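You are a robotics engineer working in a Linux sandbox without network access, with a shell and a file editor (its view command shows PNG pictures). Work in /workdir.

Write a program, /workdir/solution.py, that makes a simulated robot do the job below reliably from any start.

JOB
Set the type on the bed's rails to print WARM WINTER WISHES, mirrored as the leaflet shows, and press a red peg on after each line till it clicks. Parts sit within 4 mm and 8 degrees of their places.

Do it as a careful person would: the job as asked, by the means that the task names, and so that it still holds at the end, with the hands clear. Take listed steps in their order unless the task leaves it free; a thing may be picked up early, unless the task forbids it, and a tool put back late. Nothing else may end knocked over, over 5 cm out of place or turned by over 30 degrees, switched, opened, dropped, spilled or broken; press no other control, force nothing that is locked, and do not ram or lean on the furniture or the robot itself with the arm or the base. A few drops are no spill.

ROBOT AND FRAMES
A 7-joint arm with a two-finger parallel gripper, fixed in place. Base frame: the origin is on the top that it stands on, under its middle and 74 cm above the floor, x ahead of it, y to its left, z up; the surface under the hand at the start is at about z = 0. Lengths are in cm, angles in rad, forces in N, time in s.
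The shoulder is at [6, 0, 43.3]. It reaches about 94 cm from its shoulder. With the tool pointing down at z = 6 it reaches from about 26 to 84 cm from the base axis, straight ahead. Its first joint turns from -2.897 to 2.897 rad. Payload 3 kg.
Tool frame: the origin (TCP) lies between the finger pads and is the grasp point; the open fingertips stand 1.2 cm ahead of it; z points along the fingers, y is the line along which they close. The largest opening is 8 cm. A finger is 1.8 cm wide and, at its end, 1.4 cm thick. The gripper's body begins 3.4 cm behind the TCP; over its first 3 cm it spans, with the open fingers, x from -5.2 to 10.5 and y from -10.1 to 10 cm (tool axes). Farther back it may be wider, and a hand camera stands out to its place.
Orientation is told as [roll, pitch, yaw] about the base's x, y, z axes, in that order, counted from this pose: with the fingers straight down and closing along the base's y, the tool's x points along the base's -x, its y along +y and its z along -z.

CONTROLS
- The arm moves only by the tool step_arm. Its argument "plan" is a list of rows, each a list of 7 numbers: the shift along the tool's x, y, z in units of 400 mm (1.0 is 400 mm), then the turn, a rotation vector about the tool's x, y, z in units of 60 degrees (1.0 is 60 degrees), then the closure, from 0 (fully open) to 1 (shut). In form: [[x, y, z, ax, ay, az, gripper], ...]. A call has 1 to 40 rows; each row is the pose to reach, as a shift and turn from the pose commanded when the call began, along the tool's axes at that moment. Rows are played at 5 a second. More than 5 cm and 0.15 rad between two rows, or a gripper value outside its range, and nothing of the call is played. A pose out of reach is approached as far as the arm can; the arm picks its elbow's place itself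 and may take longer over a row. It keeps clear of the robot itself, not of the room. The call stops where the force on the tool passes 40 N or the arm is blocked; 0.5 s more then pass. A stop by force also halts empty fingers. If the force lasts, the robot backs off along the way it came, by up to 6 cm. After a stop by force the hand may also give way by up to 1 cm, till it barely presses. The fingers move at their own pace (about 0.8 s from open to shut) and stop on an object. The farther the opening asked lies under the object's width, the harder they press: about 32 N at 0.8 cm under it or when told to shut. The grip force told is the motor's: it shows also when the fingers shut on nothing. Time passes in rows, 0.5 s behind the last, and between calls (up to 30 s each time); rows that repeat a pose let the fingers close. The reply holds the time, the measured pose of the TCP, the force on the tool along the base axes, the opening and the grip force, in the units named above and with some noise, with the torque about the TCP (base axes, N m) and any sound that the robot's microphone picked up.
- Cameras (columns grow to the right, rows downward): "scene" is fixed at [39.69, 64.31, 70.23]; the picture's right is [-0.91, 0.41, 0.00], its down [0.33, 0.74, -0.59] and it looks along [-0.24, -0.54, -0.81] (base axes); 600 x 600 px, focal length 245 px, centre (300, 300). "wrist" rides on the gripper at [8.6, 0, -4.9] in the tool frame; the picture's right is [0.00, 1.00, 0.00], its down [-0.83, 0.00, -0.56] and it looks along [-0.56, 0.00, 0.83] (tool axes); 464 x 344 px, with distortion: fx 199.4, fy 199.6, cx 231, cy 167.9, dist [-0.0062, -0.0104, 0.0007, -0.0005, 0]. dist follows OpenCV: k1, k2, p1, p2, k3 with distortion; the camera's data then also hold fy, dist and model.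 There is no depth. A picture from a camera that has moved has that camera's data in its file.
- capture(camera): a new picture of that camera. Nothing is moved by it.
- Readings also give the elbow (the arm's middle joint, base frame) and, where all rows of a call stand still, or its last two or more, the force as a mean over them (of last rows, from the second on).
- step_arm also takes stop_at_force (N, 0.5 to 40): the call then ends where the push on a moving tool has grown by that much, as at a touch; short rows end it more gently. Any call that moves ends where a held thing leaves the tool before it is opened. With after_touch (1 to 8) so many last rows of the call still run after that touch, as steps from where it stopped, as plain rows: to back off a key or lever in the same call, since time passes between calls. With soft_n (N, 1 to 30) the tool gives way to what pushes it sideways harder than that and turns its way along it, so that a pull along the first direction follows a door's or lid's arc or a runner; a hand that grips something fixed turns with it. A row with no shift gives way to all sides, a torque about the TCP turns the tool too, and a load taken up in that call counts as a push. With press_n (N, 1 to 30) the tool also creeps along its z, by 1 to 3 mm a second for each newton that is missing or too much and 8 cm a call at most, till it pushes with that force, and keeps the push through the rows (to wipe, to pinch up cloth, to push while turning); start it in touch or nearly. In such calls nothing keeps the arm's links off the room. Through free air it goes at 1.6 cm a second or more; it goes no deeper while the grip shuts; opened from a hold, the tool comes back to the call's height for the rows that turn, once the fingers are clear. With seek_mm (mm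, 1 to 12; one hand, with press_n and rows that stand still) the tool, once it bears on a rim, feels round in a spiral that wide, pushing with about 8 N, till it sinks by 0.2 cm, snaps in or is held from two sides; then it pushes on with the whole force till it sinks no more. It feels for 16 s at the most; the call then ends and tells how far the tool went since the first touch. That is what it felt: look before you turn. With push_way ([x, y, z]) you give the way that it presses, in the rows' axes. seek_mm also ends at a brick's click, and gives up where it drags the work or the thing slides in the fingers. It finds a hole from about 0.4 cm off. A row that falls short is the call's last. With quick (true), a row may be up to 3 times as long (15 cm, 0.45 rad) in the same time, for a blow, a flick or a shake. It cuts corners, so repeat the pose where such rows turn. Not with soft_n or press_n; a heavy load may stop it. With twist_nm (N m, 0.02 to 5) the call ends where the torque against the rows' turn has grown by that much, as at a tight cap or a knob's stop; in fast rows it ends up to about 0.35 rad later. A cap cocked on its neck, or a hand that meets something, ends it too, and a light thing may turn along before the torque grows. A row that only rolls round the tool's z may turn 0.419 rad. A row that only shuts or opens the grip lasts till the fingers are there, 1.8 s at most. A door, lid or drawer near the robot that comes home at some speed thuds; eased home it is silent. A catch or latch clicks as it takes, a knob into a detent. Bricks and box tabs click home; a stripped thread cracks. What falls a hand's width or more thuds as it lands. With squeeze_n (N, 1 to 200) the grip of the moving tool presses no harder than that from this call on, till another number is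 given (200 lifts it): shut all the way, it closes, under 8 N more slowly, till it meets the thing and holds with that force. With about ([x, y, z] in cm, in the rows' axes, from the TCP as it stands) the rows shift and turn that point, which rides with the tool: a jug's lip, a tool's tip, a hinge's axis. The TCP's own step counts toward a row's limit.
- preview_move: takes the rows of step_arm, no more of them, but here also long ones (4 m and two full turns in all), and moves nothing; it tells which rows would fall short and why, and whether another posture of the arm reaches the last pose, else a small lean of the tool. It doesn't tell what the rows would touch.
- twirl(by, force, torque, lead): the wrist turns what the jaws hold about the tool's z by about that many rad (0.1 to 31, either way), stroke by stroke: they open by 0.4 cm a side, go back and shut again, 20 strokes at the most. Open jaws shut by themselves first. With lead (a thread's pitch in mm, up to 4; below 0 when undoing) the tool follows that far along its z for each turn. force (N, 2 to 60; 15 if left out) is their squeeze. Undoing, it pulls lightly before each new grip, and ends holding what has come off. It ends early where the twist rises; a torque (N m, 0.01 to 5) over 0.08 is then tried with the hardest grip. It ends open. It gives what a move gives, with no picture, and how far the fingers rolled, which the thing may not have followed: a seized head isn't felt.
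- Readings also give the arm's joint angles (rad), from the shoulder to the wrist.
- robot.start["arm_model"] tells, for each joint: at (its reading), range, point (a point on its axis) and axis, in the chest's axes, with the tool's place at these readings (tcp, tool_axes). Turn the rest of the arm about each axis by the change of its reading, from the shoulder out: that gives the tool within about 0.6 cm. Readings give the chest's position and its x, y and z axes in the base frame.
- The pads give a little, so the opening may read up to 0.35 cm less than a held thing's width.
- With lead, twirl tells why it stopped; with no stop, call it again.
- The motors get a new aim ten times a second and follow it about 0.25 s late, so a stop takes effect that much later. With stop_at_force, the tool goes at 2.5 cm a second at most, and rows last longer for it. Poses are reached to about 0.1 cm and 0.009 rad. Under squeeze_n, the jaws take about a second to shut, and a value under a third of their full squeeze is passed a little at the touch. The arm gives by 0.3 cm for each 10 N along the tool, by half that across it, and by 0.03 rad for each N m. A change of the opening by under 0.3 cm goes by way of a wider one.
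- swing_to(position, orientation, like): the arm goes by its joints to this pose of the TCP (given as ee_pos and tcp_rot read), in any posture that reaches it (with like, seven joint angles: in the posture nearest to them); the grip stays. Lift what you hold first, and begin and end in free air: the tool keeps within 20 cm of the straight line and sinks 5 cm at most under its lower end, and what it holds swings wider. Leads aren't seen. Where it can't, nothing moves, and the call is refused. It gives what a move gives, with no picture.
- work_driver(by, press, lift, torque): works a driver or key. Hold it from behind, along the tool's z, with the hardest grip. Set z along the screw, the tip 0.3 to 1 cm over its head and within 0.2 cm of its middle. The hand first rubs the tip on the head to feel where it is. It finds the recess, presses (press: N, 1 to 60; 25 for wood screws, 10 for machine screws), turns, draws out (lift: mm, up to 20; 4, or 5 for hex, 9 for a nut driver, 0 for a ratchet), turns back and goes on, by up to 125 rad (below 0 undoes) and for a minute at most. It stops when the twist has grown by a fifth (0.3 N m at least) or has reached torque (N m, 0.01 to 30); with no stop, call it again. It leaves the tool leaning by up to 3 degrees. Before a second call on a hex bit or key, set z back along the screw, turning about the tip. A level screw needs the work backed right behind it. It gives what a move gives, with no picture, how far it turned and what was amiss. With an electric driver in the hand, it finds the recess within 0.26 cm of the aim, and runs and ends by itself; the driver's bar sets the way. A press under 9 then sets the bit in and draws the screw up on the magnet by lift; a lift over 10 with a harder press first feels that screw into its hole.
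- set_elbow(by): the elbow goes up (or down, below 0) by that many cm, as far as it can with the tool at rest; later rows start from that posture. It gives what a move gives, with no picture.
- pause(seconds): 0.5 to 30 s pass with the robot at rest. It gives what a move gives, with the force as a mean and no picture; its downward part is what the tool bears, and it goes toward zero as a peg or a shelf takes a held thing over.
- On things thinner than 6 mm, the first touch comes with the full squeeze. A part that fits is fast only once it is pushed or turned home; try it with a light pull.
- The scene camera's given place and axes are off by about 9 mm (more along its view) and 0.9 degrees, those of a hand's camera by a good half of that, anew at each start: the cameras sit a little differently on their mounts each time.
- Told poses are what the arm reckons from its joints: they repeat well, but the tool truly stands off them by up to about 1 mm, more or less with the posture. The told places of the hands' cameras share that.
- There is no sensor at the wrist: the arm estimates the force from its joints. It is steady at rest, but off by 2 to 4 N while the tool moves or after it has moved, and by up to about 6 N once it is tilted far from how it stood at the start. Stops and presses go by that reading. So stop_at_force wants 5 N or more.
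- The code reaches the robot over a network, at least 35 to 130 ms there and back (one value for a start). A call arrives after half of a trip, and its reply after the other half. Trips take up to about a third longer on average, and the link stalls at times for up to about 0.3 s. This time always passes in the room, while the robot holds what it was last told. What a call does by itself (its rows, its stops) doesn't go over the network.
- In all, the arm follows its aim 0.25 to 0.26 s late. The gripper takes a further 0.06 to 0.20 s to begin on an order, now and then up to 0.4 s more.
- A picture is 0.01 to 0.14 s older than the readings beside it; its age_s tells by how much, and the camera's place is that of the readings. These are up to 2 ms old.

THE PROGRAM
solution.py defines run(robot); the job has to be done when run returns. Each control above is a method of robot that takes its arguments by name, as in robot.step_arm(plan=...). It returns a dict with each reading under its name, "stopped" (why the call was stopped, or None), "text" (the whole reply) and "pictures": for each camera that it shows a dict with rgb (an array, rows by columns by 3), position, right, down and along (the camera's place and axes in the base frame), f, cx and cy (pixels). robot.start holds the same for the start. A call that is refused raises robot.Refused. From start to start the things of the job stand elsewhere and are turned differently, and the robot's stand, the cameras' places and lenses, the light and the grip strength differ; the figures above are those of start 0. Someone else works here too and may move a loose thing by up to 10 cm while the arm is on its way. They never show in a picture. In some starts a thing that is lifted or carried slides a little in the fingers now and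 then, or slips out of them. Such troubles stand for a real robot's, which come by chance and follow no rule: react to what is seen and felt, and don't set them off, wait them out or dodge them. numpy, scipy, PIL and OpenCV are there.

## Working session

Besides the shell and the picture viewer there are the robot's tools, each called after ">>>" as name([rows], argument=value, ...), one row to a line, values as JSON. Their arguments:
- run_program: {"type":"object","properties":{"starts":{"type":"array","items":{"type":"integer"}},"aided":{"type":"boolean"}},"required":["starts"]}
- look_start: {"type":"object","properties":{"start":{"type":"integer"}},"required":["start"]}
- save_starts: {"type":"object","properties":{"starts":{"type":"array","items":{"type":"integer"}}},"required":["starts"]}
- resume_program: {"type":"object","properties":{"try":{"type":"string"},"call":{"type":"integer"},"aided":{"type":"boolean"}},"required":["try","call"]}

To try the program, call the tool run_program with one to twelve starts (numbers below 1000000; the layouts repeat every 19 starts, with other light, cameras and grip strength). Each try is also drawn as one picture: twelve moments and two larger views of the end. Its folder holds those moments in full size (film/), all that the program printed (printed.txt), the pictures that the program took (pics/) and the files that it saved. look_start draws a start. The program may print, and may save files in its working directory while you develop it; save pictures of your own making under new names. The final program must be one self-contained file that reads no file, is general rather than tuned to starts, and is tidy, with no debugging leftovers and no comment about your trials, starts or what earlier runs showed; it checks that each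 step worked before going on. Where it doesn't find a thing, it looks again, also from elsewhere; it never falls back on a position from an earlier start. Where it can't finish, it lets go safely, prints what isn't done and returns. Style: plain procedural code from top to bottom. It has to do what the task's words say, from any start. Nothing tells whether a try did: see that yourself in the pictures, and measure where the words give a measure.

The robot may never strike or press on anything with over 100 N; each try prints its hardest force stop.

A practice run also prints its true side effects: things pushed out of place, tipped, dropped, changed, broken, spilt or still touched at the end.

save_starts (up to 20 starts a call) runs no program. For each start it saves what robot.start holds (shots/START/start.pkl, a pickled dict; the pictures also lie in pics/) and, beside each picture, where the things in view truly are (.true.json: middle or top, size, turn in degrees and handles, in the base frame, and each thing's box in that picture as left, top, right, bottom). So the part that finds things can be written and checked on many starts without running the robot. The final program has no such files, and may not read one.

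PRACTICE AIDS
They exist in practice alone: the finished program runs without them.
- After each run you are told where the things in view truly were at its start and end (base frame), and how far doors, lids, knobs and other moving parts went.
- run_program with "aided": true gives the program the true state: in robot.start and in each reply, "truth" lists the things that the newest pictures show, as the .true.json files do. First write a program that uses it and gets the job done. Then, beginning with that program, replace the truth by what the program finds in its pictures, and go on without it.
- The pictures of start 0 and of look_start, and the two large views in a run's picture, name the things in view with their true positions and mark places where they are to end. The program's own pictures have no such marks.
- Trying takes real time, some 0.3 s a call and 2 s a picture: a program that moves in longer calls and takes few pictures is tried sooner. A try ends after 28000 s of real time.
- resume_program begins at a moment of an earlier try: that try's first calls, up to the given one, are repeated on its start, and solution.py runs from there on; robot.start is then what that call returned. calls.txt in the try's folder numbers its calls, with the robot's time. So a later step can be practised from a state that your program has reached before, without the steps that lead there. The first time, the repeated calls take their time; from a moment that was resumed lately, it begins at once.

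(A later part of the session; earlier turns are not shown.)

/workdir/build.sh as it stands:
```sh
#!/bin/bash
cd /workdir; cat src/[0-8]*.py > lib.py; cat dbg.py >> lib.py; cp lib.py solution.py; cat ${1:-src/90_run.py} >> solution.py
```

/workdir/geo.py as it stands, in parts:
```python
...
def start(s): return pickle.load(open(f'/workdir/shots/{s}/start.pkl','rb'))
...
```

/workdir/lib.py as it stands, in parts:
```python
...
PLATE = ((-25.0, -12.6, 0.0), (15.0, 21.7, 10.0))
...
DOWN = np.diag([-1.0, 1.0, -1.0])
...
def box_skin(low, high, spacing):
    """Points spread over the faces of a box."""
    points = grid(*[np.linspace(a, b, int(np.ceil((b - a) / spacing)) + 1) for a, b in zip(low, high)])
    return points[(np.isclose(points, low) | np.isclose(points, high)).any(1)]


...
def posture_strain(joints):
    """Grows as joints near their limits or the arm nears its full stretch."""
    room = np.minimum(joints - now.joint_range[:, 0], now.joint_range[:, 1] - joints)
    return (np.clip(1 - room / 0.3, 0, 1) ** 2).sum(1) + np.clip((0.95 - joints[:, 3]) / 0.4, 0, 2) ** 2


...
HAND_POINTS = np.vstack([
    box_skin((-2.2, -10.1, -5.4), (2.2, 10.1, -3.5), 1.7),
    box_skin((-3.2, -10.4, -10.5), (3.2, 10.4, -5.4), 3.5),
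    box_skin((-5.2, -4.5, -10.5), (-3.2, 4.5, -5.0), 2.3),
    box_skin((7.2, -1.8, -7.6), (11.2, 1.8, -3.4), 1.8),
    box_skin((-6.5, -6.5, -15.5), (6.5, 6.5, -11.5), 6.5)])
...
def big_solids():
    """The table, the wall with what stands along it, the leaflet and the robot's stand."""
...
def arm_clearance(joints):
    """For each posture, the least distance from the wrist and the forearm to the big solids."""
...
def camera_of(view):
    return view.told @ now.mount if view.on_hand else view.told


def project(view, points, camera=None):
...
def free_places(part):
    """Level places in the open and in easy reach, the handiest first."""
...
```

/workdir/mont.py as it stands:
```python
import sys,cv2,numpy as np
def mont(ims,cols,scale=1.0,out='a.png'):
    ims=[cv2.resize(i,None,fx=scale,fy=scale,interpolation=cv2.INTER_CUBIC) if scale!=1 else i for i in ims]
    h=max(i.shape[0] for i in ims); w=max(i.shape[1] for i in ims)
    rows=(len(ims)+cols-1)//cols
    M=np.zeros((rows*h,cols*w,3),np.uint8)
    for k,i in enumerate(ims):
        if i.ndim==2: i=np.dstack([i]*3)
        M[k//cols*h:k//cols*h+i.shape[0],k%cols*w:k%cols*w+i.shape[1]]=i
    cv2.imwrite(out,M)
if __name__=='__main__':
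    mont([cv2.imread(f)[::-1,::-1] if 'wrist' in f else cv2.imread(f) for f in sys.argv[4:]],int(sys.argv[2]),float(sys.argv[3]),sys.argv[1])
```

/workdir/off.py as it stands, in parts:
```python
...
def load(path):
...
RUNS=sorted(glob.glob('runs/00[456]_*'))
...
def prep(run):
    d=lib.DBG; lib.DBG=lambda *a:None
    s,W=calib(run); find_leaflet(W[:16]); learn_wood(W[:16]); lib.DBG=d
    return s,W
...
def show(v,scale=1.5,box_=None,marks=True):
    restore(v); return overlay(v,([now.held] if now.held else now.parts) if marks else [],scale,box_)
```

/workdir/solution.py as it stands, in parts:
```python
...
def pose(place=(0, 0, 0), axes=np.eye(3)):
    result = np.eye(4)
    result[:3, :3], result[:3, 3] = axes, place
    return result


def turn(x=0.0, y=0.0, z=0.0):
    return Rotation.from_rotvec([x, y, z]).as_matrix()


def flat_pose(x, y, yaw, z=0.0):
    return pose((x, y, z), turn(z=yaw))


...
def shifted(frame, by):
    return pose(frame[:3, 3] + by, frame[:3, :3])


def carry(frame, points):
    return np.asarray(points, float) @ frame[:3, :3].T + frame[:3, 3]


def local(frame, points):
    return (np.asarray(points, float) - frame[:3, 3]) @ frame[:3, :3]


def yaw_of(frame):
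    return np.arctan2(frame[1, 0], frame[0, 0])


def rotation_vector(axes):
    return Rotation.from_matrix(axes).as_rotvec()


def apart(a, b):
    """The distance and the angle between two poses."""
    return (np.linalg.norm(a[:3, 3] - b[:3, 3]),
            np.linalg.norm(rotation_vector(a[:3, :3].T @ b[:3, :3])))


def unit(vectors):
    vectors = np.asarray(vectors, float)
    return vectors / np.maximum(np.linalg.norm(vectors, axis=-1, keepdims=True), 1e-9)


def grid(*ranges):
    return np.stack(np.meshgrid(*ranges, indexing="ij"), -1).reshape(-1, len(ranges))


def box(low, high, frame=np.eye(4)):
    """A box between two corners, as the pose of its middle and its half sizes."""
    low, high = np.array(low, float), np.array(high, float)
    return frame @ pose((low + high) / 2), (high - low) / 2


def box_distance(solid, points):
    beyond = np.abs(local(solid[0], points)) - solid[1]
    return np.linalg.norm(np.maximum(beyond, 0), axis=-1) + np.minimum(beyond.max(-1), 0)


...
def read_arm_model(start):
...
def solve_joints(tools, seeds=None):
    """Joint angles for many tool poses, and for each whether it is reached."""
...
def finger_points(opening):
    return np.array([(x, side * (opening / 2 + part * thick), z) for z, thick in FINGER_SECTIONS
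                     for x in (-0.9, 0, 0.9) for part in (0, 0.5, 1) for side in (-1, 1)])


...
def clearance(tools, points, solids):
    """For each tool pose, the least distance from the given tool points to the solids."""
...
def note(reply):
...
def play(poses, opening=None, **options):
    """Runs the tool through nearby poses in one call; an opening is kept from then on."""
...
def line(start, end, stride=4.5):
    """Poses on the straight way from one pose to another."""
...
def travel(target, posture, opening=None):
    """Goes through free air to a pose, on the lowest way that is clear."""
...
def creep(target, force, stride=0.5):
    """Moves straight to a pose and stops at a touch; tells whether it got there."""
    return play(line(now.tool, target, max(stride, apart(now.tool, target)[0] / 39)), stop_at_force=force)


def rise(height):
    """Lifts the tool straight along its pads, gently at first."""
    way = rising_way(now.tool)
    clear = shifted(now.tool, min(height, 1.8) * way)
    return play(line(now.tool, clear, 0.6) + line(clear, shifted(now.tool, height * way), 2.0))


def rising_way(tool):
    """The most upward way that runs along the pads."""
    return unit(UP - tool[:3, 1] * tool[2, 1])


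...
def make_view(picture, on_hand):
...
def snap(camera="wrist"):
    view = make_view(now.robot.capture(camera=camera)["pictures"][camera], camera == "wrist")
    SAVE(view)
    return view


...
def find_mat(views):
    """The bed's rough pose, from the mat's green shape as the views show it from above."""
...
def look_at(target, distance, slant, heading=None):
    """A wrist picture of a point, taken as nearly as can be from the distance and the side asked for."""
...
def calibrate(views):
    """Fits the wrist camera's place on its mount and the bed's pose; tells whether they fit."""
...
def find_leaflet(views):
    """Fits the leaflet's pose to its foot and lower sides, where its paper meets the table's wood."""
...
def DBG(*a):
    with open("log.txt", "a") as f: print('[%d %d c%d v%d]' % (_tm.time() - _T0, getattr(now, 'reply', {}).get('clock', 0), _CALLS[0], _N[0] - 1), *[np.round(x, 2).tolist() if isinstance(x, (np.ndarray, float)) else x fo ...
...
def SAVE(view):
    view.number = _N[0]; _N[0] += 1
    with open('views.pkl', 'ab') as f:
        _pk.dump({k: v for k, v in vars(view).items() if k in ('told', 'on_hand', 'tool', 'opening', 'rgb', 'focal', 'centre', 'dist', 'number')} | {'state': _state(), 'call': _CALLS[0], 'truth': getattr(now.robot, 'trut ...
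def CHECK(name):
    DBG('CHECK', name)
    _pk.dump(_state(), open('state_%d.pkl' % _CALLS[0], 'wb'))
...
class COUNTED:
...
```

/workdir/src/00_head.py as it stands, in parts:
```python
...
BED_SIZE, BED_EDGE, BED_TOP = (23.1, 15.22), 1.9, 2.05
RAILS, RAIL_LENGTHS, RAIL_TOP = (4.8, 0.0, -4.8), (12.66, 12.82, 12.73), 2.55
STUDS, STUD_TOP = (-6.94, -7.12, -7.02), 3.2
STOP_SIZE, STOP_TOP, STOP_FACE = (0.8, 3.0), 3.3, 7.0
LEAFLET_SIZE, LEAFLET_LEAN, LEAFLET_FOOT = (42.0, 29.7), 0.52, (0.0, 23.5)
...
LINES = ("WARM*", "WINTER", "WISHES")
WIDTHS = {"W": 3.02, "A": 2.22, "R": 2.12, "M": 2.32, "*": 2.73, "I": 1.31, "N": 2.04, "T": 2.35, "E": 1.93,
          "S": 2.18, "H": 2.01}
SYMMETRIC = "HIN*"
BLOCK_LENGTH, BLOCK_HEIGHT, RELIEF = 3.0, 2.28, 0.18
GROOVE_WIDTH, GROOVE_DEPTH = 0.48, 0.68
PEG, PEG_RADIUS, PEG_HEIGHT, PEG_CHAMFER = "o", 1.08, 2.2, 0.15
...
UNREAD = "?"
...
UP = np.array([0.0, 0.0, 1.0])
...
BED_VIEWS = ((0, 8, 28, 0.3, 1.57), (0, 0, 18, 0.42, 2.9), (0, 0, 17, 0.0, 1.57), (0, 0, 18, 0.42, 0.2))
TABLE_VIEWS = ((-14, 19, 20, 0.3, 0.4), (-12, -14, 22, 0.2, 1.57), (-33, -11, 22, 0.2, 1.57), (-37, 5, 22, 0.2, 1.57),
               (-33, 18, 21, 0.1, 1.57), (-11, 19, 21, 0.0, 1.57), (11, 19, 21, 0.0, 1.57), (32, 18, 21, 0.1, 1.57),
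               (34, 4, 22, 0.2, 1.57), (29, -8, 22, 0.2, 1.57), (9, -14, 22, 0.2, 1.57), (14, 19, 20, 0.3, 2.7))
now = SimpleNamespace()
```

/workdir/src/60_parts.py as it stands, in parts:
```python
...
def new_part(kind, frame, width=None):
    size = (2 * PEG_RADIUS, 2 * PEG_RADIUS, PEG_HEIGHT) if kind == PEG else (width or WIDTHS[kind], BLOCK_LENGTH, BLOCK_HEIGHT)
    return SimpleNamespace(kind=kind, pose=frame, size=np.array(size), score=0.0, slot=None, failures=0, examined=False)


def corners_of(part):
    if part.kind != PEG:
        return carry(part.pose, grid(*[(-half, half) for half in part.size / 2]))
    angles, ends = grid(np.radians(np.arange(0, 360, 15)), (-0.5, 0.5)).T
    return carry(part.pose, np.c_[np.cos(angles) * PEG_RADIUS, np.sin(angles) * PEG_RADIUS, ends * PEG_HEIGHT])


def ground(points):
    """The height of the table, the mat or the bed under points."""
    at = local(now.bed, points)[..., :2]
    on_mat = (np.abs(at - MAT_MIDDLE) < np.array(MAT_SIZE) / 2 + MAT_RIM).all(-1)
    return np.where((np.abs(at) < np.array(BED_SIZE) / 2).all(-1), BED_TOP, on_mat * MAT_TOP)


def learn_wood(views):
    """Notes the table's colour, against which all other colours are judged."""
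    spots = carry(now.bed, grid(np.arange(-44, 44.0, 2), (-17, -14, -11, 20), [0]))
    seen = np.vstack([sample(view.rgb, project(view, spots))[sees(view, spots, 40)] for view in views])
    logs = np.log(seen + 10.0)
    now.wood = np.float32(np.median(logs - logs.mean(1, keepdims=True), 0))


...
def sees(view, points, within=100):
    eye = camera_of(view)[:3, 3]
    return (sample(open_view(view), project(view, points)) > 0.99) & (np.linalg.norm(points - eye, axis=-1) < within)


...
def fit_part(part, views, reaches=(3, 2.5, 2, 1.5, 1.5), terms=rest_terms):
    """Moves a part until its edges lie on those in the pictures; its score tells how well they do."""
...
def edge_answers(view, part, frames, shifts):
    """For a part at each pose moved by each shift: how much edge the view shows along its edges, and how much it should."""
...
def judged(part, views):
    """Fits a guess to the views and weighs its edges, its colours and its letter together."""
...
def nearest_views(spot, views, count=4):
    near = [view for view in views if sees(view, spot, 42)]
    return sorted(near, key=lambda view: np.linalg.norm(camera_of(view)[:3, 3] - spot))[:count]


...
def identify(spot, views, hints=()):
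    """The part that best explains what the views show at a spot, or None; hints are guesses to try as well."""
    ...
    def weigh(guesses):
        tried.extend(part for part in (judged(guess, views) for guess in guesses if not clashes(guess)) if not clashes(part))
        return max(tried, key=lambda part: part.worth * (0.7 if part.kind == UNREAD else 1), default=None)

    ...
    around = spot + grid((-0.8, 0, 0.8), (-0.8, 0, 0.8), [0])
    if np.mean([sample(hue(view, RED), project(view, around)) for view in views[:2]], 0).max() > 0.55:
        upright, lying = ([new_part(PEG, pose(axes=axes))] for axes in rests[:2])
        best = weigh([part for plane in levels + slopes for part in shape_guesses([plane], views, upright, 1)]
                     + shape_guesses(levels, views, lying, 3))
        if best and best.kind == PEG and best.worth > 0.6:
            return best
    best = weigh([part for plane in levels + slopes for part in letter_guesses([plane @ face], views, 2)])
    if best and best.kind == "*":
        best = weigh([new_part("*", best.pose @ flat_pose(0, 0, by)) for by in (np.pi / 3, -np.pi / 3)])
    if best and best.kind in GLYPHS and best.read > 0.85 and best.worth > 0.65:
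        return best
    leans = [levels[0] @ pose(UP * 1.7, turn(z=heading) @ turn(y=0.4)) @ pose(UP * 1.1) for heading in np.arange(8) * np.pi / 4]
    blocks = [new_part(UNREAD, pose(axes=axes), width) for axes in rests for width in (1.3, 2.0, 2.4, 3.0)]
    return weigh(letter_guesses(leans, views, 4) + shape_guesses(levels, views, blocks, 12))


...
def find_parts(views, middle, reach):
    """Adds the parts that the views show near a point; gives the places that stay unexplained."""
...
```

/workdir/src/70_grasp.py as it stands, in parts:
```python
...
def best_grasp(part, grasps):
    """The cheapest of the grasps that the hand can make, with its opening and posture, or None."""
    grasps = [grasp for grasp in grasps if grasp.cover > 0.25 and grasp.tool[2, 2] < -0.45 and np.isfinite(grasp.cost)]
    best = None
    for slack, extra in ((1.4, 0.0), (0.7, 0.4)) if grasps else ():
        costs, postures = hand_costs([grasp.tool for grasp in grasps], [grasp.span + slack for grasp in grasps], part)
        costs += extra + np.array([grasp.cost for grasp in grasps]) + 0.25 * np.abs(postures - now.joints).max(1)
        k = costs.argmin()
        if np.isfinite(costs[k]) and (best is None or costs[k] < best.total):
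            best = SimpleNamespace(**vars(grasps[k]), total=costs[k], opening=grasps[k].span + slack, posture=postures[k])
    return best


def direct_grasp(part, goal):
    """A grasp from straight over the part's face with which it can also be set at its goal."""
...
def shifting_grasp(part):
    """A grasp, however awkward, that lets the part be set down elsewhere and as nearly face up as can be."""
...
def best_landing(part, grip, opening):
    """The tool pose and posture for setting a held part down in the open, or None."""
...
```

View /workdir/a.png

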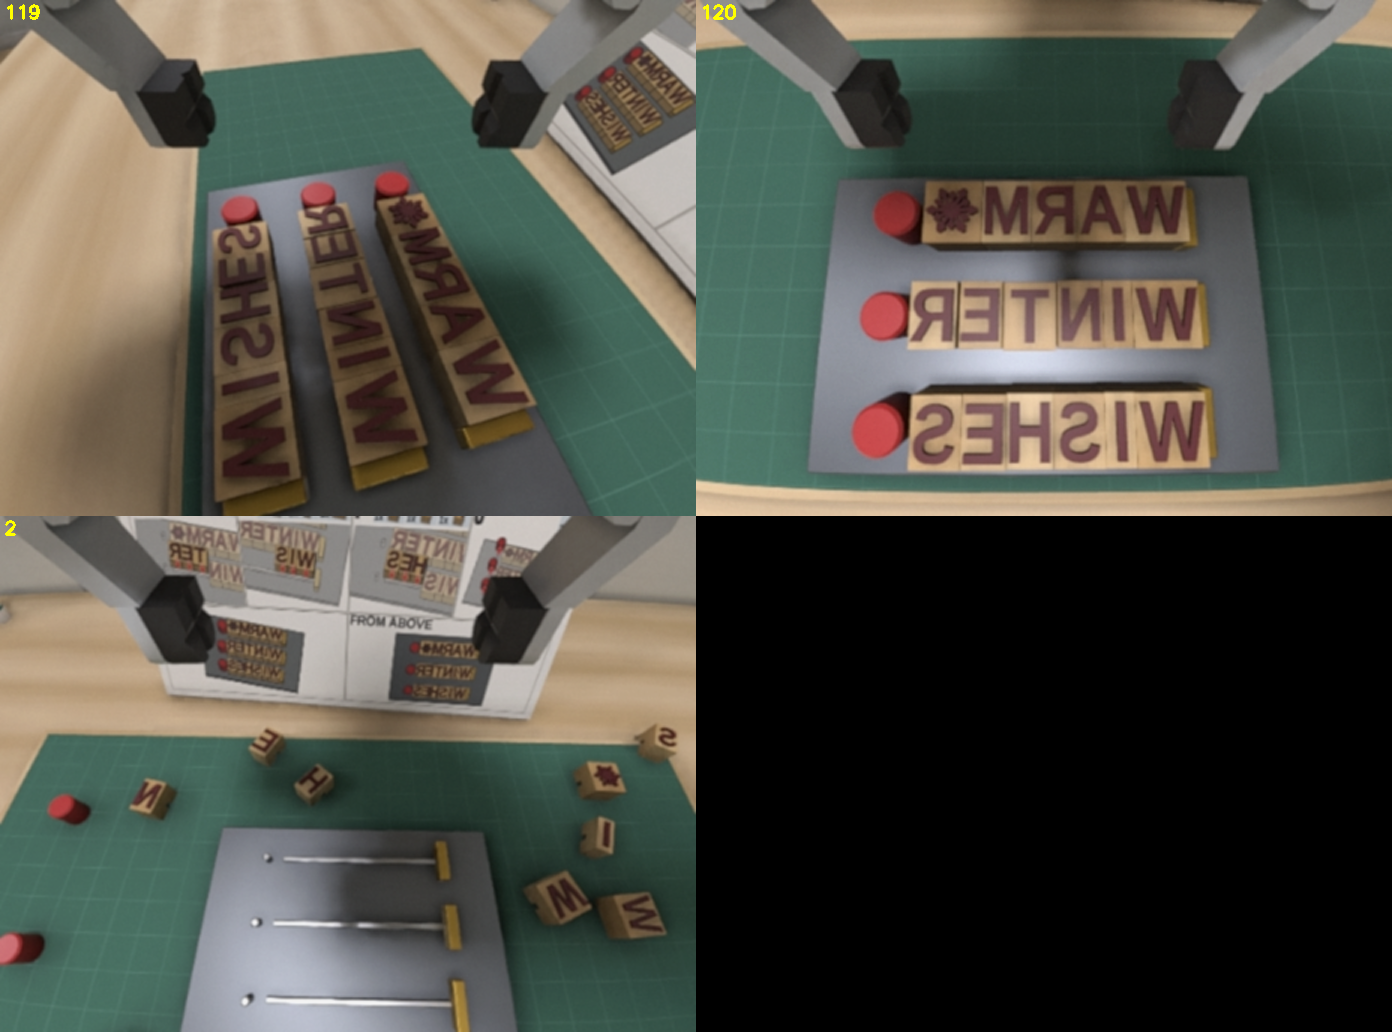

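```bash
cd /workdir && mkdir -p old && cp -r src old/src_014 && python - <<'EOF'
import re
def sub(path, a, b, n=1):
    s=open(path).read(); assert s.count(a)>=1, (path,a); open(path,'w').write(s.replace(a,b) if n==0 else s.replace(a,b,n))
sub('src/00_head.py','SYMMETRIC = "HIN*"\n','SYMMETRIC = "IN*"\nLOOKALIKE_TURNS = {"*": (np.pi / 3, -np.pi / 3), "S": (np.pi,), "H": (np.pi,)}\n')
sub('src/00_head.py','BLOCK_HEIGHT, RELIEF = 3.0, 2.28, 0.18','BLOCK_HEIGHT, RELIEF = 3.0, 2.3, 0.2')
sub('src/60_parts.py','''    return SimpleNamespace(kind=kind, pose=frame, size=np.array(size), score=0.0, slot=None, failures=0, examined=False)''',
'''    return SimpleNamespace(kind=kind, pose=frame, size=np.array(size), read=0.0, slot=None, tries=0, examined=False)''')
sub('src/60_parts.py','''    if best and best.kind == "*":
        best = weigh([new_part("*", best.pose @ flat_pose(0, 0, by)) for by in (np.pi / 3, -np.pi / 3)])
''','''    if best and best.kind in LOOKALIKE_TURNS:
        best = weigh([new_part(best.kind, best.pose @ flat_pose(0, 0, by)) for by in LOOKALIKE_TURNS[best.kind]])
''')
sub('src/70_grasp.py','''    best = None
    for slack, extra in ((1.4, 0.0), (0.7, 0.4)) if grasps else ():
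''','''    neighbours = [(other.pose, other.size / 2) for other in now.parts if other is not part and apart(other.pose, part.pose)[0] < 4]
    grasps = [grasp for grasp in grasps if clearance([grasp.tool], finger_points(grasp.span), neighbours)[0] > 0.05]
    best = None
    for slack, extra in ((1.4, 0.0), (0.7, 0.4), (0.42, 1.2)):
        if not grasps or best and best.total < extra + 0.5:
            break
''')
EOF
cat > src/80_hand.py <<'EOF'


# ---------------------------------------------------------------- keeping track of the parts

def loose_parts():
    return [part for part in now.parts if part.slot is None and part is not now.held]


def forget(part):
    now.parts = [other for other in now.parts if other is not part]


def look_again(part, views):
    """Replaces what is known of a part by what the views show in its place; if they show none, looks all round."""
    forget(part)
    seen = identify(part.pose[:3, 3], views, [part])
    DBG('again', part.kind, *((seen.kind, seen.size[0], seen.worth, seen.read, seen.pose[:3, 3] - part.pose[:3, 3], 'tilt', np.degrees(np.arccos(np.clip(seen.pose[2, 2], -1, 1)))) if seen else ()))
    if seen is None or seen.worth < 0.5:
        search_near(part.pose[:3, 3])
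        return False
    if seen.kind == part.kind == PEG and not seen.read:
        seen.read = part.read
        if seen.pose[:3, 2] @ part.pose[:3, 2] < 0:
            seen.pose = seen.pose @ pose(axes=turn(x=np.pi))
    vars(part).update(vars(seen), tries=part.tries, examined=part.examined)
    now.parts.append(part)
    return True


def examine(part):
    """Looks at a part from close by; at a lying peg also along its axis, so that its ends show."""
    spot, axis = part.pose[:3, 3], part.pose[:3, 2]
    views = views_around(spot, 15)
    if part.kind == PEG and abs(axis[2]) < 0.7:
        for end in (-axis, axis):
            views += look_at(spot, 15, 0.85, np.arctan2(end[1], end[0]))
    part.examined = True
    look_again(part, views)


def rescan(views, middle, reach):
    """Brings the list of loose parts near a point up to date; gives the places that stay unexplained."""
    for part in loose_parts():
        near = [view for view in nearest_views(part.pose[:3, 3], views) if sees(view, corners_of(part), 32).all()]
        if near and np.all(np.abs(local(now.bed, part.pose[:3, 3]) - local(now.bed, middle))[:2] < reach):
            if judged(new_part(part.kind, part.pose, part.size[0]), near).worth < 0.5:
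                forget(part)
    doubts = find_parts(views, middle, reach)
    DBG('scan', ''.join(sorted(part.kind for part in loose_parts())), len(now.parts), [local(now.bed, d)[:2].round().tolist() for d in doubts])
    return doubts


def views_around(spot, distance):
    """Two pictures of a spot from different sides."""
    views = look_at(spot, distance, 0.35)
    return views + look_at(spot, distance, 0.5, yaw_of(now.tool) + np.pi + 1.3 * np.sign(now.joints[6] + 0.8))


def search_near(spot):
    """Looks for a part that is no longer where it was."""
    spot = np.r_[spot[:2], ground(spot) + 1.2]
    for doubt in rescan(views_around(spot, 24), spot, (15, 15))[:3]:
        rescan(views_around(doubt, 15), doubt, (4, 4))


def tour(stations, swerve=0.0):
    views = []
    for x, y, distance, slant, heading in stations:
        views += look_at(carry(now.bed, (x, y, 1.5)), distance, slant, yaw_of(now.bed) + heading + swerve)
    return views


def search_table(views):
    now.parts = [part for part in now.parts if part.slot]
    now.doubts = rescan(views, carry(now.bed, (0, -1, 0)), (52, 32))


# ---------------------------------------------------------------- taking and setting down

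def grip_terms(part):
    """Equations for a small motion that would set a held part square and centred between the pads."""
    closing, axes = now.tool[:3, 1], part.pose[:3, :3]
    nearest = axes[:, np.abs(closing @ axes).argmax()]
    nearest = nearest * np.sign(nearest @ closing)
    if part.kind == PEG and abs(closing @ axes[:, 2]) < 0.7:
        nearest = unit(closing - axes[:, 2] * (closing @ axes[:, 2]))
    expected = now.tool @ now.grip
    rows, wanted = np.zeros((6, 6)), np.zeros(6)
    rows[:3, :3], rows[3:, 3:] = now.tool[:3, :3].T, now.tool[:3, :3].T
    wanted[:3] = (expected[:3, 3] - part.pose[:3, 3]) @ now.tool[:3, :3]
    wanted[1] = closing @ (now.tool[:3, 3] - part.pose[:3, 3])
    wanted[3:] = np.cross(nearest, closing) @ now.tool[:3, :3]
    wanted[4] = rotation_vector(expected[:3, :3] @ axes.T) @ closing
    firm = np.array([2, 20, 2, 100, 6, 100])
    return rows * firm[:, None], wanted * firm


def holding():
    """Whether the fingers still hold the part; if not, it is looked for."""
    if now.held and now.reply["gripper_width"] < 0.9:
        part, now.held = now.held, None
        DBG('LOST', part.kind, local(now.bed, now.tool[:3, 3]))
        forget(part)
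        play([now.tool], 3.0)
        search_near(now.tool[:3, 3])
    return now.held is not None


def measure_grip(view):
    """The held part as a wrist picture shows it, where it may have slid and turned between the pads."""
    view.opening = 9.0
    part, middle = now.held, now.held.pose[:3, 3]
    frames = np.array([pose(middle, turn(*now.tool[:3, 1] * angle) @ part.pose[:3, :3]) for angle in np.arange(-0.8, 0.81, 0.05)])
    shifts = grid(np.arange(-1.2, 1.21, 0.08), [0], np.arange(-0.6, 1.21, 0.05)) @ now.tool[:3, :3].T
    total, weight = edge_answers(view, part, frames, shifts)
    match = total - 0.25 * weight
    guesses = [new_part(part.kind, shifted(frames[k], shifts[match[:, k].argmax()]), part.size[0]) for k in np.argsort(-match.max(0))[:10]]
    guesses.append(new_part(part.kind, part.pose, part.size[0]))
    for guess in guesses:
        fit_part(guess, [view], (3, 2, 1.5, 1.5), grip_terms)
        distance, angle = apart(guess.pose, part.pose)
        guess.worth = guess.evidence - min(8, 10 * distance + 40 * angle)
    return max(guesses, key=lambda guess: guess.worth)


def check_grip():
    seen = measure_grip(snap())
    change = np.linalg.inv(now.tool) @ seen.pose @ np.linalg.inv(now.grip)
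    DBG('grip', now.held.kind, seen.score, (change @ now.grip)[:3, 3] - now.grip[:3, 3], np.degrees(rotation_vector(change[:3, :3])), now.reply['gripper_width'])
    now.held.pose, now.grip = seen.pose, np.linalg.inv(now.tool) @ seen.pose


def over_grasp(grasp, height):
    return shifted(grasp.tool, height * rising_way(grasp.tool))


def take(part, plan):
    """Looks closely at a part, grips it as the plan says and lifts it; tells whether the hand then holds it."""
    grasp = plan(part)
    for _ in range(3):
        if not (grasp and travel(over_grasp(grasp, 5), grasp.posture, grasp.opening) and look_again(part, [snap()])):
            return False
        grasp = plan(part)
        if grasp and np.all(np.less(apart(now.tool, over_grasp(grasp, 5)), (1.5, 0.3))):
            break
    if not (grasp and travel(over_grasp(grasp, 3.2), grasp.posture, grasp.opening)):
        return False
    if creep(grasp.tool, 8):
        play([grasp.tool], 0.0)
        DBG('shut', now.reply['gripper_width'], grasp.width, grasp.total, np.degrees(np.arccos(-now.tool[2, 2])), np.array(now.reply['force']))
        if -0.4 < now.reply["gripper_width"] - grasp.width < 0.3:
            now.held, now.grip = part, shifted(grasp.grip, local(now.tool, grasp.tool[:3, 3]) * [1, 0, 1])
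            rise(4.0)
            return holding()
        play([now.tool], grasp.opening)
    rise(5.0)
    part.examined = False
    return False


def holding_at(place):
    """The tool pose that puts the held part at a pose."""
    return place @ np.linalg.inv(now.grip)


def let_go(opening):
    part, now.held = now.held, None
    play([now.tool] * 2, opening)
    rise(5.0)
    return part


def set_aside():
    """Sets the held part down in the open, as nearly face up as the hand can."""
    opening = now.reply["gripper_width"] + 1.2
    check_grip()
    for _ in range(3):
        landing = best_landing(now.held, now.grip, opening)
        DBG('aside', *((local(now.bed, landing[0][:3, 3]), np.degrees(np.arccos(-landing[0][2, 2])), np.degrees(np.arccos(np.clip((landing[0] @ now.grip)[2, 2], -1, 1)))) if landing else ()))
        arrived = landing and travel(shifted(landing[0], 3 * UP), landing[1])
        if not holding():
            return
        planned = now.grip
        check_grip()
        if arrived and apart(planned, now.grip)[1] < 0.15:
            break
    gap = corners_of(now.held)[:, 2].min() - ground(now.held.pose[:3, 3])
    if creep(shifted(now.tool, min(0, 1.0 - gap) * UP), 8):
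        creep(shifted(now.tool, -1.25 * UP), 6, 0.15)
    if holding():
        part = let_go(opening)
        look_again(part, [snap()])


# ---------------------------------------------------------------- seating the parts

def kind_for(slot):
    row, column = slot
    return (LINES[row] + PEG)[column]


def slot_pose(slot):
    """Where a block or, after the last block of a line, the peg belongs."""
    row, column = slot
    if kind_for(slot) == PEG:
        return now.bed @ pose((STUDS[row], RAILS[row], BED_TOP + PEG_HEIGHT / 2))
    widths = np.array([WIDTHS[letter] for letter in LINES[row]])
    widths += (RAIL_LENGTHS[row] - widths.sum()) / len(widths)
    return now.bed @ pose((STOP_FACE - widths[:column].sum() - widths[column] / 2, RAILS[row], BED_TOP + BLOCK_HEIGHT / 2))


def open_slots(slots):
    return [slot for slot in slots if all(part.slot != slot for part in now.parts)]


def held_offset(goal):
    return local(goal, now.held.pose[:3, 3])


def held_by(goal, *offset):
    """The tool pose that holds the part at an offset from its goal."""
    return holding_at(goal @ pose(offset))


def grip_suits_slot():
    """Whether the part sits upright in the fingers, with their tips clear of its neighbour and of the bed."""
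    half = now.held.size / 2
    tips = local(now.grip, finger_points(now.reply["gripper_width"]))
    tips = tips[tips[:, 2] < half[2]]
    return now.grip[2, 2] < -0.93 and np.all(tips[:, 0] < half[0] + 0.03) and np.all(tips[:, 2] > 0.2 - half[2])


def seat_block(goal, back):
    """Lowers the held block short of its place, feels for the rail to either side and slides the block up."""
    play(line(now.tool, held_by(goal, -back - 0.15, 0, 2.8)))
    if not creep(held_by(goal, -back - 0.1, 0, 1.0), 7, 0.4):
        return False
    for aside in now.rail_offset + np.array([0, 0.1, -0.1, 0.2, -0.2]):
        play([held_by(goal, -back, aside, 0.85)])
        creep(held_by(goal, -back, aside, -0.4), 6, 0.1)
        DBG('down', held_offset(goal), aside, np.array(now.reply['force']) @ goal[:3, :3])
        if held_offset(goal)[2] < 0.22 or now.reply["gripper_width"] < 0.9:
            break
    else:
        return False
    now.rail_offset = 0.7 * aside
    for lift in (0.05, 0.0, 0.0):
        if held_offset(goal)[0] < -0.1:
            creep(shifted(now.tool, lift * UP - held_offset(goal)[0] * goal[:3, 0]), 12, 0.12)
            DBG('slid', held_offset(goal), np.array(now.reply['force']) @ goal[:3, :3])
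    return True


def seat_peg(goal):
    """Presses the held peg on its stud; tells whether it clicked."""
    play(line(now.tool, held_by(goal, 0, 0, 2.8)))
    if not creep(held_by(goal, 0, 0, 1.6), 7, 0.4):
        return False
    play([held_by(goal, 0, 0, 1.5)])
    creep(held_by(goal, 0, 0, -0.4), 6, 0.1)
    DBG('down', held_offset(goal), np.array(now.reply['force']) @ goal[:3, :3])
    if "snap" not in str(now.reply.get("heard")) and now.reply["gripper_width"] > 0.9:
        play([now.tool] * 2, press_n=15, seek_mm=4)
        DBG('sought', held_offset(goal), np.array(now.reply['force']) @ goal[:3, :3])
    return "snap" in str(now.reply.get("heard"))


def shown_in_place(part, goal, views):
    """Whether one of the views shows a part seated at its goal."""
    forget(part)
    for view in nearest_views(goal[:3, 3], views):
        seen = judged(fit_part(new_part(part.kind, goal), [view], (4, 3)), [view])
        DBG('placed', part.kind, seen.worth, seen.read, local(goal, seen.pose[:3, 3]), np.degrees(rotation_vector(goal[:3, :3].T @ seen.pose[:3, :3])))
        distance, angle = apart(seen.pose, goal)
        if seen.worth > 0.45 and distance < 0.33 and seen.pose[2, 2] > 0.995 and (angle < 0.1 or part.kind == PEG):
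            part.pose = goal @ pose(local(goal, seen.pose[:3, 3]) * [1, 0, 0])
            now.parts.append(part)
            return True
    now.parts.append(part)
    return False


def in_place(part, goal, views):
    return shown_in_place(part, goal, views) or shown_in_place(part, goal, views_around(goal[:3, 3], 15))


def deliver(slot):
    """Carries the held part to its slot and seats it; tells whether it then stands there."""
    goal, part = slot_pose(slot), now.held
    for attempt in range(3):
        tool = held_by(goal, -0.35, 0, 3.6)
        arrived = travel(tool, solve_joints([tool])[0][0])
        if not holding():
            return False
        if not arrived:
            continue
        check_grip()
        if not grip_suits_slot():
            DBG('UNSUITED', now.grip)
            break
        seated = seat_peg(goal) if part.kind == PEG else seat_block(goal, 0.2 + 0.2 * attempt)
        if not holding():
            return False
        if seated:
            let_go(now.reply["gripper_width"] + (0.9 if part.kind == PEG else 0.42))
            part.slot = slot if in_place(part, goal, [snap()]) else None
            part.examined = False
            return part.slot is not None
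        rise(3.6 - held_offset(goal)[2])
    if holding():
        set_aside()
    search_near(goal[:3, 3])
    return False


def strays_on_bed(parts):
    """The loose parts that lie in the way of the lines, the highest and the farthest from the stops first."""
    zone = box((-9.5, -8.3, 0), (8.5, 8.3, 9), now.bed)
    strays = [part for part in parts if box_distance(zone, corners_of(part)).min() < 0]
    return sorted(strays, key=lambda part: local(now.bed, part.pose[:3, 3]) @ (1, 0, -10))


def in_surplus(part):
    """Whether more parts of this kind seem to be there than the job has, so that one of them was misread."""
    return sum(other.kind == part.kind for other in now.parts) > "".join(line + PEG for line in LINES).count(part.kind)


def fill(slot):
    """Finds a part for a slot and sets it there; tells whether that worked."""
    kind, searches = kind_for(slot), [0.8, -0.8]
    over = slot_pose(slot) @ pose((1.3 if kind == PEG else 0.6) * UP)

    def slot_grasp(part):
        return direct_grasp(part, over) if part.kind == kind else None

    def clearing_grasp(part):
        return strays_on_bed([part]) and part.kind != UNREAD and direct_grasp(part, part.pose) or shifting_grasp(part)

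    for _ in range(30):
        CHECK(('fill', slot, kind))
        loose = sorted((part for part in loose_parts() if part.tries < 6), key=lambda part: part.tries)
        strays = strays_on_bed(loose)
        fitting = [part for part in loose if part.kind == kind and all(stray is part for stray in strays)]
        handy = [(grasp.total + part.tries, part) for part in fitting for grasp in [slot_grasp(part)]
                 if grasp and grasp.total < 3 + 2 * part.tries]
        awkward = strays or fitting or [part for part in loose if part.kind == UNREAD and kind != PEG]
        suspects = [part for part in loose if in_surplus(part) and not part.examined]
        if handy:
            part = min(handy, key=lambda choice: choice[0])[1]
            part.tries += 1
            if take(part, slot_grasp) and deliver(slot):
                return True
        elif awkward and not awkward[0].examined and (strays or not awkward[0].read):
            examine(awkward[0])
        elif awkward:
            awkward[0].tries += 1
            if take(awkward[0], clearing_grasp):
                set_aside()
        elif now.doubts:
            doubt = now.doubts.pop(0)
            rescan(views_around(doubt, 15), doubt, (5, 5))
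        elif suspects:
            examine(suspects[0])
        elif searches:
            search_table(tour(BED_VIEWS[:3] + TABLE_VIEWS, searches.pop()))
        else:
            break
    return False


def check_slots():
    """Looks over all that is set; a part that is amiss counts as loose again, with the rest of its line."""
    views = tour(BED_VIEWS[1:])
    for part in sorted((part for part in now.parts if part.slot), key=lambda part: part.slot):
        if part.slot and not in_place(part, slot_pose(part.slot), views):
            row, column = part.slot
            DBG('AMISS', part.slot)
            for other in now.parts:
                if other.slot and other.slot[0] == row and other.slot[1] >= column:
                    other.slot, other.tries, other.examined = None, 0, False


def complete(slots):
    """Fills the slots in their order until a look over the bed finds all of them filled."""
    for _ in range(3):
        if not all(fill(slot) for slot in open_slots(slots)):
            return False
        check_slots()
        if not open_slots(slots):
            return True
    return False
EOF
cat > src/90_run.py <<'EOF'


# ---------------------------------------------------------------- the job

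def survey():
    """Finds the bed, the leaflet and the parts; tells whether the bed was found."""
    first = [make_view(now.robot.start["pictures"][name], name == "wrist") for name in ("scene", "wrist")]
    for view in first: SAVE(view)
    far = first[:1]
    for swerve in (0.0, 0.6, -0.6):
        score, now.bed = find_mat(far)
        DBG('mat', score)
        now.leaflet = now.bed @ pose((*LEAFLET_FOOT, 0), turn(x=np.pi / 2 - LEAFLET_LEAN))
        views = tour(BED_VIEWS, swerve)
        if views and calibrate(views):
            views += tour(TABLE_VIEWS)
            calibrate(views)
            find_leaflet(views)
            learn_wood(views)
            search_table(views)
            return True
        now.mount = np.eye(4)
        far = views + [snap("scene")]
    return False


def run(robot):
    vars(now).clear()
    vars(now).update(robot=COUNTED(robot), mount=np.eye(4), parts=[], held=None, opening=8.0, rail_offset=0.0)
    note(robot.start)
    read_arm_model(robot.start)
    blocks = [(row, column) for row, letters in enumerate(LINES) for column in range(len(letters))]
    pegs = [(row, len(letters)) for row, letters in enumerate(LINES)]
    if survey():
        if complete(blocks):
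            complete(blocks + pegs)
        tour(BED_VIEWS[:1])
    else:
        print("The bed was not found.")
    for row, column in open_slots(blocks + pegs):
        print(f"Not done: line {row + 1}, place {column + 1} ({kind_for((row, column))}).")
EOF
./build.sh && export OMP_NUM_THREADS=1 OPENBLAS_NUM_THREADS=1 && python -m pyflakes solution.py 2>&1 | head; grep -n "failures\|slot_pose(\*" src/*.py; cat t12.py; cat geo.py | head -40
```

```text
python3.13: No module named pyflakes
from off import *
import time
for run in RUNS:
    if len(sys.argv)>1 and run.split('start')[1] not in sys.argv[1:]: continue
    s,W=prep(run); now.parts=pickle.load(open(run+'/parts.pkl','rb')); out=[]; t0=time.time()
    for p in now.parts:
        goal=now.bed@pose((0,0,BED_TOP+BLOCK_HEIGHT/2+.6)) if p.kind!='o' else now.bed@pose((-7,0,BED_TOP+2.4))
        g=direct_grasp(p,goal) if p.kind!='?' else None
        if g is None or g.total>2.5:
            t1=time.time(); g=shifting_grasp(p); l=g and best_landing(p,g.grip,g.opening)
            out.append('%s t%d %s %s'%(p.kind,np.degrees(np.arccos(min(1,p.pose[2,2]))),local(now.bed,p.pose[:3,3])[:2].round().astype(int),'NONE' if g is None else '%.1f tilt%d sk%d cv%.1f'%(g.total,np.degrees(np.arccos(-g.tool[2,2])),np.degrees(apart(g.tool@g.grip,p.pose)[1]),g.cover))+(' NOLAND' if not l else ' ->%d/%d'%(np.degrees(np.arccos(-l[0][2,2])),np.degrees(np.arccos(min(1,(l[0]@g.grip)[2,2])))))+' %.0fs'%(time.time()-t1))
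    print(s,out,flush=True)
import numpy as np, cv2, pickle, json
def cam_of(p):
    R=np.array([p['right'],p['down'],p['along']],float).T
    U,_,Vt=np.linalg.svd(R); R=U@Vt
    return dict(R=R,t=np.array(p['position'],float),f=np.array([p['f'],p.get('fy',p['f'])]),c=np.array([p['cx'],p['cy']]),k=np.array(p.get('dist',np.zeros(5)),float),rgb=p['rgb'])
def proj(c,P):
    q=(P-c['t'])@c['R']; z=np.maximum(q[...,2],1e-3); x=q[...,0]/z; y=q[...,1]/z
    r2=np.minimum(x*x+y*y,3.0); k=c['k']; s=1+r2*(k[0]+r2*k[1])
    return np.stack([x*s+2*k[2]*x*y+k[3]*(r2+2*x*x),y*s+k[2]*(r2+2*y*y)+2*k[3]*x*y],-1)*c['f']+c['c']
def ray(c,uv):
    K=np.array([[c['f'][0],0,c['c'][0]],[0,c['f'][1],c['c'][1]],[0,0,1]])
    q=cv2.undistortPoints(np.array(uv,float).reshape(-1,1,2),K,c['k']).reshape(-1,2)
    return np.c_[q,np.ones(len(q))]@c['R'].T
def onz(c,uv,z):
    d=ray(c,uv); return c['t']+d*((z-c['t'][2])/d[:,2:])
def ortho(c,x0,x1,y0,y1,z,s):
    X,Y=np.meshgrid(np.arange(x0,x1,s),np.arange(y1,y0,-s))
    uv=proj(c,np.dstack([X,Y,np.full_like(X,z)])).astype(np.float32)
    return cv2.remap(c['rgb'],uv[...,0],uv[...,1],cv2.INTER_CUBIC)
def start(s): return pickle.load(open(f'/workdir/shots/{s}/start.pkl','rb'))
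def truth(s):
    T={}
    for c in ('scene','wrist'):
        for t in json.load(open(f'/workdir/shots/{s}/pics/000_{c}.true.json'))['things']: T[(t['name'],tuple(t['centre']))]=t
    return list(T.values())
```

```bash
cd /workdir && export OMP_NUM_THREADS=1 OPENBLAS_NUM_THREADS=1 && cat > t18.py <<'EOF'
from off import *
import multiprocessing as mp
cv2.setNumThreads(1)
def one(run):
    s,W=prep(run); out=[]; V=load(run); ms=find_mat(V[:1])[0]
    slots=[(r,c) for r,l in enumerate(LINES) for c in range(len(l))]+[(r,len(l)) for r,l in enumerate(LINES)]
    for slot in slots:
        k=kind_for(slot); p=new_part(k,np.eye(4)); spot=free_places(p)[0][0]; p.pose=now.bed@pose(local(now.bed,spot)+UP*1.15)
        g=direct_grasp(p,slot_pose(slot)@pose((1.3 if k==PEG else .6)*UP))
        out.append('%.1f'%g.total if g else 'NONE')
        q=new_part(k,slot_pose(slot)); q.slot=slot; now.parts.append(q)
    return '%d mat %.2f bed %s '%(s,ms,now.bed[:2,3].round())+' '.join(out)
with mp.Pool(2) as P:
    for r in P.map(one,RUNS): print(r)
EOF
time python t18.py
```

```text
0 mat 0.72 bed [41.  6.] 0.3 0.3 0.3 0.3 0.3 0.5 0.4 0.3 0.3 0.3 0.3 0.7 0.5 0.4 0.4 0.3 0.3 0.3 0.3 0.3
15 mat 0.69 bed [ 43. -24.] 0.2 0.2 0.2 0.2 0.2 0.2 0.3 0.2 0.2 0.2 0.2 0.2 0.3 0.2 0.2 0.2 0.2 0.2 0.2 0.2
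6 mat 0.77 bed [25. 28.] 0.3 0.2 0.2 0.2 0.2 NONE 0.8 0.2 0.2 0.2 0.2 NONE 1.0 0.4 0.3 0.2 0.2 0.2 0.2 0.2
1 mat 0.79 bed [ 33. -24.] 0.2 0.2 0.2 0.2 0.2 0.3 0.3 0.2 0.2 0.2 0.2 0.5 0.3 0.3 0.2 0.2 0.2 0.2 0.2 0.2
10 mat 0.66 bed [45. 17.] 0.2 0.2 0.2 0.2 0.2 0.2 0.3 0.2 0.2 0.2 0.2 0.2 0.3 0.2 0.2 0.2 0.2 0.2 0.2 0.2
11 mat 0.79 bed [24. 38.] 0.4 0.4 0.4 0.4 0.4 0.4 0.5 0.4 0.4 0.4 0.4 0.4 0.5 0.4 0.4 0.4 0.4 0.2 0.2 0.2
2 mat 0.83 bed [ 39. -24.] 0.2 0.2 0.2 0.2 0.2 0.2 0.3 0.2 0.2 0.2 0.2 0.2 0.3 0.2 0.2 0.2 0.2 0.2 0.2 0.2
3 mat 0.83 bed [24. 38.] 0.3 0.3 0.3 0.3 0.3 0.3 0.4 0.3 0.3 0.3 0.3 0.3 0.4 0.3 0.3 0.3 0.3 0.2 0.2 0.2
4 mat 0.79 bed [45. 10.] 0.4 0.4 0.4 0.4 0.4 0.4 0.4 0.4 0.4 0.4 0.4 0.4 0.4 0.4 0.4 0.4 0.4 0.4 0.4 0.4
5 mat 0.80 bed [41.  6.] 0.2 0.2 0.2 0.2 0.2 0.3 0.3 0.2 0.2 0.2 0.2 0.6 0.4 0.3 0.2 0.2 0.2 0.2 0.2 0.2
7 mat 0.82 bed [24. 38.] 0.4 0.4 0.4 0.4 0.4 0.4 0.4 0.4 0.4 0.4 0.4 0.4 0.4 0.4 0.4 0.4 0.4 0.2 0.2 0.2
8 mat 0.79 bed [24. 44.] 0.3 0.3 0.3 0.3 0.3 0.3 0.4 0.3 0.3 0.3 0.3 0.3 0.4 0.3 0.3 0.3 0.3 0.2 0.2 0.2
9 mat 0.69 bed [44. 10.] 0.2 0.2 0.2 0.2 0.2 0.2 0.3 0.2 0.2 0.2 0.2 0.3 0.3 0.2 0.2 0.2 0.2 0.2 0.2 0.2
13 mat 0.67 bed [24. 44.] 0.4 0.4 0.4 0.4 0.4 0.4 0.4 0.4 0.4 0.4 0.4 0.4 0.4 0.4 0.4 0.4 0.4 0.2 0.2 0.2
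14 mat 0.43 bed [24. 34.] 0.4 0.4 0.4 0.4 0.4 0.4 0.5 0.4 0.4 0.4 0.4 0.5 0.5 0.4 0.4 0.4 0.4 0.2 0.2 0.2
16 mat 0.77 bed [24. 38.] 0.4 0.4 0.4 0.4 0.4 0.4 0.5 0.4 0.4 0.4 0.4 0.4 0.5 0.4 0.4 0.4 0.4 0.2 0.2 0.2
17 mat 0.76 bed [37.  3.] 0.3 0.3 0.2 0.2 0.2 0.7 0.4 0.3 0.3 0.2 0.2 1.3 0.9 0.7 0.5 0.3 0.3 0.2 0.2 0.2
18 mat 0.77 bed [45. 17.] 0.2 0.2 0.2 0.2 0.2 0.2 0.3 0.2 0.2 0.2 0.2 0.2 0.3 0.2 0.2 0.2 0.2 0.2 0.2 0.2
19 mat 0.67 bed [41.  6.] 0.3 0.3 0.3 0.3 0.3 0.5 0.4 0.3 0.3 0.3 0.3 0.7 0.5 0.4 0.4 0.3 0.3 0.3 0.3 0.3
25 mat 0.76 bed [24. 28.] 0.3 0.2 0.2 0.2 0.2 NONE 0.9 0.2 0.2 0.2 0.2 NONE 1.1 0.4 0.3 0.2 0.2 0.2 0.2 0.2
34 mat 0.82 bed [ 44. -24.] 0.2 0.2 0.2 0.2 0.2 0.2 0.3 0.2 0.2 0.2 0.2 0.2 0.3 0.2 0.2 0.2 0.2 0.2 0.2 0.2
real	0m43.002s
user	1m14.168s
sys	0m0.562s
```

```bash
cd /workdir && export OMP_NUM_THREADS=1 OPENBLAS_NUM_THREADS=1 && cat > t19.py <<'EOF'
from off import *
s,W=prep('runs/006_start25'); print(now.bed[:2,3],np.degrees(yaw_of(now.bed)))
for slot in ((0,0),(1,0),(1,1),(2,0),(2,1)):
  for sg in (1,-1):
    for lean in (0,-0.12,0.12,-.24,.24):
        g=slot_pose(slot); tool=g@pose((0,0,0.9+0.7),turn(z=0 if sg>0 else np.pi)@DOWN@turn(y=lean))
        j,r=solve_joints([tool]); print(slot,sg,lean,tool[:3,3].round(1),r[0],j[0].round(2),'body',clearance([tool],HAND_POINTS,big_solids()).round(1),'arm',arm_clearance(j).round(1),posture_strain(j).round(1)) if slot in((1,0),(2,0)) else 0
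print(now.joint_range)
ims=[]
for v in W:
    P=box_skin(PLATE[0],PLATE[1],1.0); P=P[(np.isclose(P,PLATE[0])|np.isclose(P,PLATE[1])).sum(1)>=2]
    im=cv2.resize(v.rgb[:,:,::-1],None,fx=1.5,fy=1.5).copy(); P=P[local(camera_of(v),P)[:,2]>2]
    q=project(v,P); ok=(q>0).all(1)&(q<[464,344]).all(1)
    for a in q*1.5: cv2.circle(im,(int(a[0]),int(a[1])),1,(0,255,255),-1)
    if ok.sum()>25: ims.append(im[::-1,::-1].copy())
mont(ims[:4],2,1,'a.png')
EOF
python t19.py
```

```text
[24.489 28.399] -89.98884883641307
(1, 0) 1 0 [24.5 22.9  4.8] True [ 1.08  0.63 -0.28  2.82 -0.51 -0.34 -3.37] body [-0.6] arm [2.8] [0.1]
(1, 0) 1 -0.12 [24.5 22.9  4.8] True [ 1.11  0.59 -0.26  2.79 -0.5  -0.14 -3.34] body [-0.6] arm [5.] [0.]
(1, 0) 1 0.12 [24.5 22.9  4.8] True [ 0.96  0.68 -0.21  2.85 -0.45 -0.51 -3.5 ] body [-0.6] arm [1.6] [1.]
(1, 0) 1 -0.24 [24.5 22.9  4.8] True [ 1.13  0.56 -0.24  2.75 -0.49  0.04 -3.31] body [-0.1] arm [7.3] [0.]
(1, 0) 1 0.24 [24.5 22.9  4.8] False [ 0.31  0.78  0.4   2.89  0.14 -0.54  2.04] body [-0.7] arm [1.4] [1.8]
(1, 0) -1 0 [24.5 22.9  4.8] True [ 0.89  0.61 -0.    2.85 -0.   -0.32 -0.68] body [-0.6] arm [4.2] [0.2]
(1, 0) -1 -0.12 [24.5 22.9  4.8] True [ 0.67  0.67  0.14  2.88 -0.   -0.48 -0.79] body [-0.6] arm [2.4] [0.7]
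(1, 0) -1 0.12 [24.5 22.9  4.8] True [ 1.09  0.57 -0.15  2.82 -0.09 -0.15 -0.52] body [-0.6] arm [6.3] [0.1]
(1, 0) -1 -0.24 [24.5 22.9  4.8] False [ 0.42  0.75  0.28  2.89 -0.   -0.54 -0.95] body [-0.7] arm [0.9] [1.]
(1, 0) -1 0.24 [24.5 22.9  4.8] True [ 1.19  0.56 -0.24  2.76 -0.28  0.03 -0.32] body [-0.1] arm [8.7] [0.]
(2, 0) 1 0 [19.7 22.9  4.8] True [ 1.2   0.64 -0.22  2.9  -0.34 -0.41 -3.38] body [-1.] arm [2.1] [0.5]
(2, 0) 1 -0.12 [19.7 22.9  4.8] True [ 1.25  0.59 -0.23  2.87 -0.33 -0.21 -3.34] body [-0.6] arm [4.4] [0.2]
(2, 0) 1 0.12 [19.7 22.9  4.8] False [ 0.98  0.69 -0.04  2.93 -0.18 -0.54 -3.61] body [-1.4] arm [-0.3] [1.9]
(2, 0) 1 -0.24 [19.7 22.9  4.8] True [ 1.28  0.55 -0.22  2.82 -0.31 -0.01 -3.32] body [-0.1] arm [6.9] [0.1]
(2, 0) 1 0.24 [19.7 22.9  4.8] False [ 0.9   0.76 -0.04  2.95 -0.27 -0.54 -3.61] body [-1.8] arm [-2.2] [2.]
(2, 0) -1 0 [19.7 22.9  4.8] True [ 1.03  0.63 -0.    2.91 -0.   -0.4  -0.54] body [-1.] arm [2.] [0.5]
(2, 0) -1 -0.12 [19.7 22.9  4.8] False [ 0.84  0.7   0.11  2.93 -0.   -0.54 -0.64] body [-1.4] arm [0.1] [1.2]
(2, 0) -1 0.12 [19.7 22.9  4.8] True [ 1.2   0.58 -0.12  2.88 -0.06 -0.21 -0.42] body [-0.6] arm [4.3] [0.2]
(2, 0) -1 -0.24 [19.7 22.9  4.8] False [ 0.6   0.78  0.25  2.95 -0.   -0.54 -0.81] body [-1.8] arm [-1.4] [1.3]
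(2, 0) -1 0.24 [19.7 22.9  4.8] True [ 1.3   0.55 -0.21  2.83 -0.22 -0.02 -0.25] body [-0.1] arm [6.7] [0.1]
[[-2.862  2.862]
 [-1.728  1.728]
 [-2.862  2.862]
 [ 0.105  3.037]
 [-2.862  2.862]
 [-0.576  3.124]
 [-3.648  2.077]]
```

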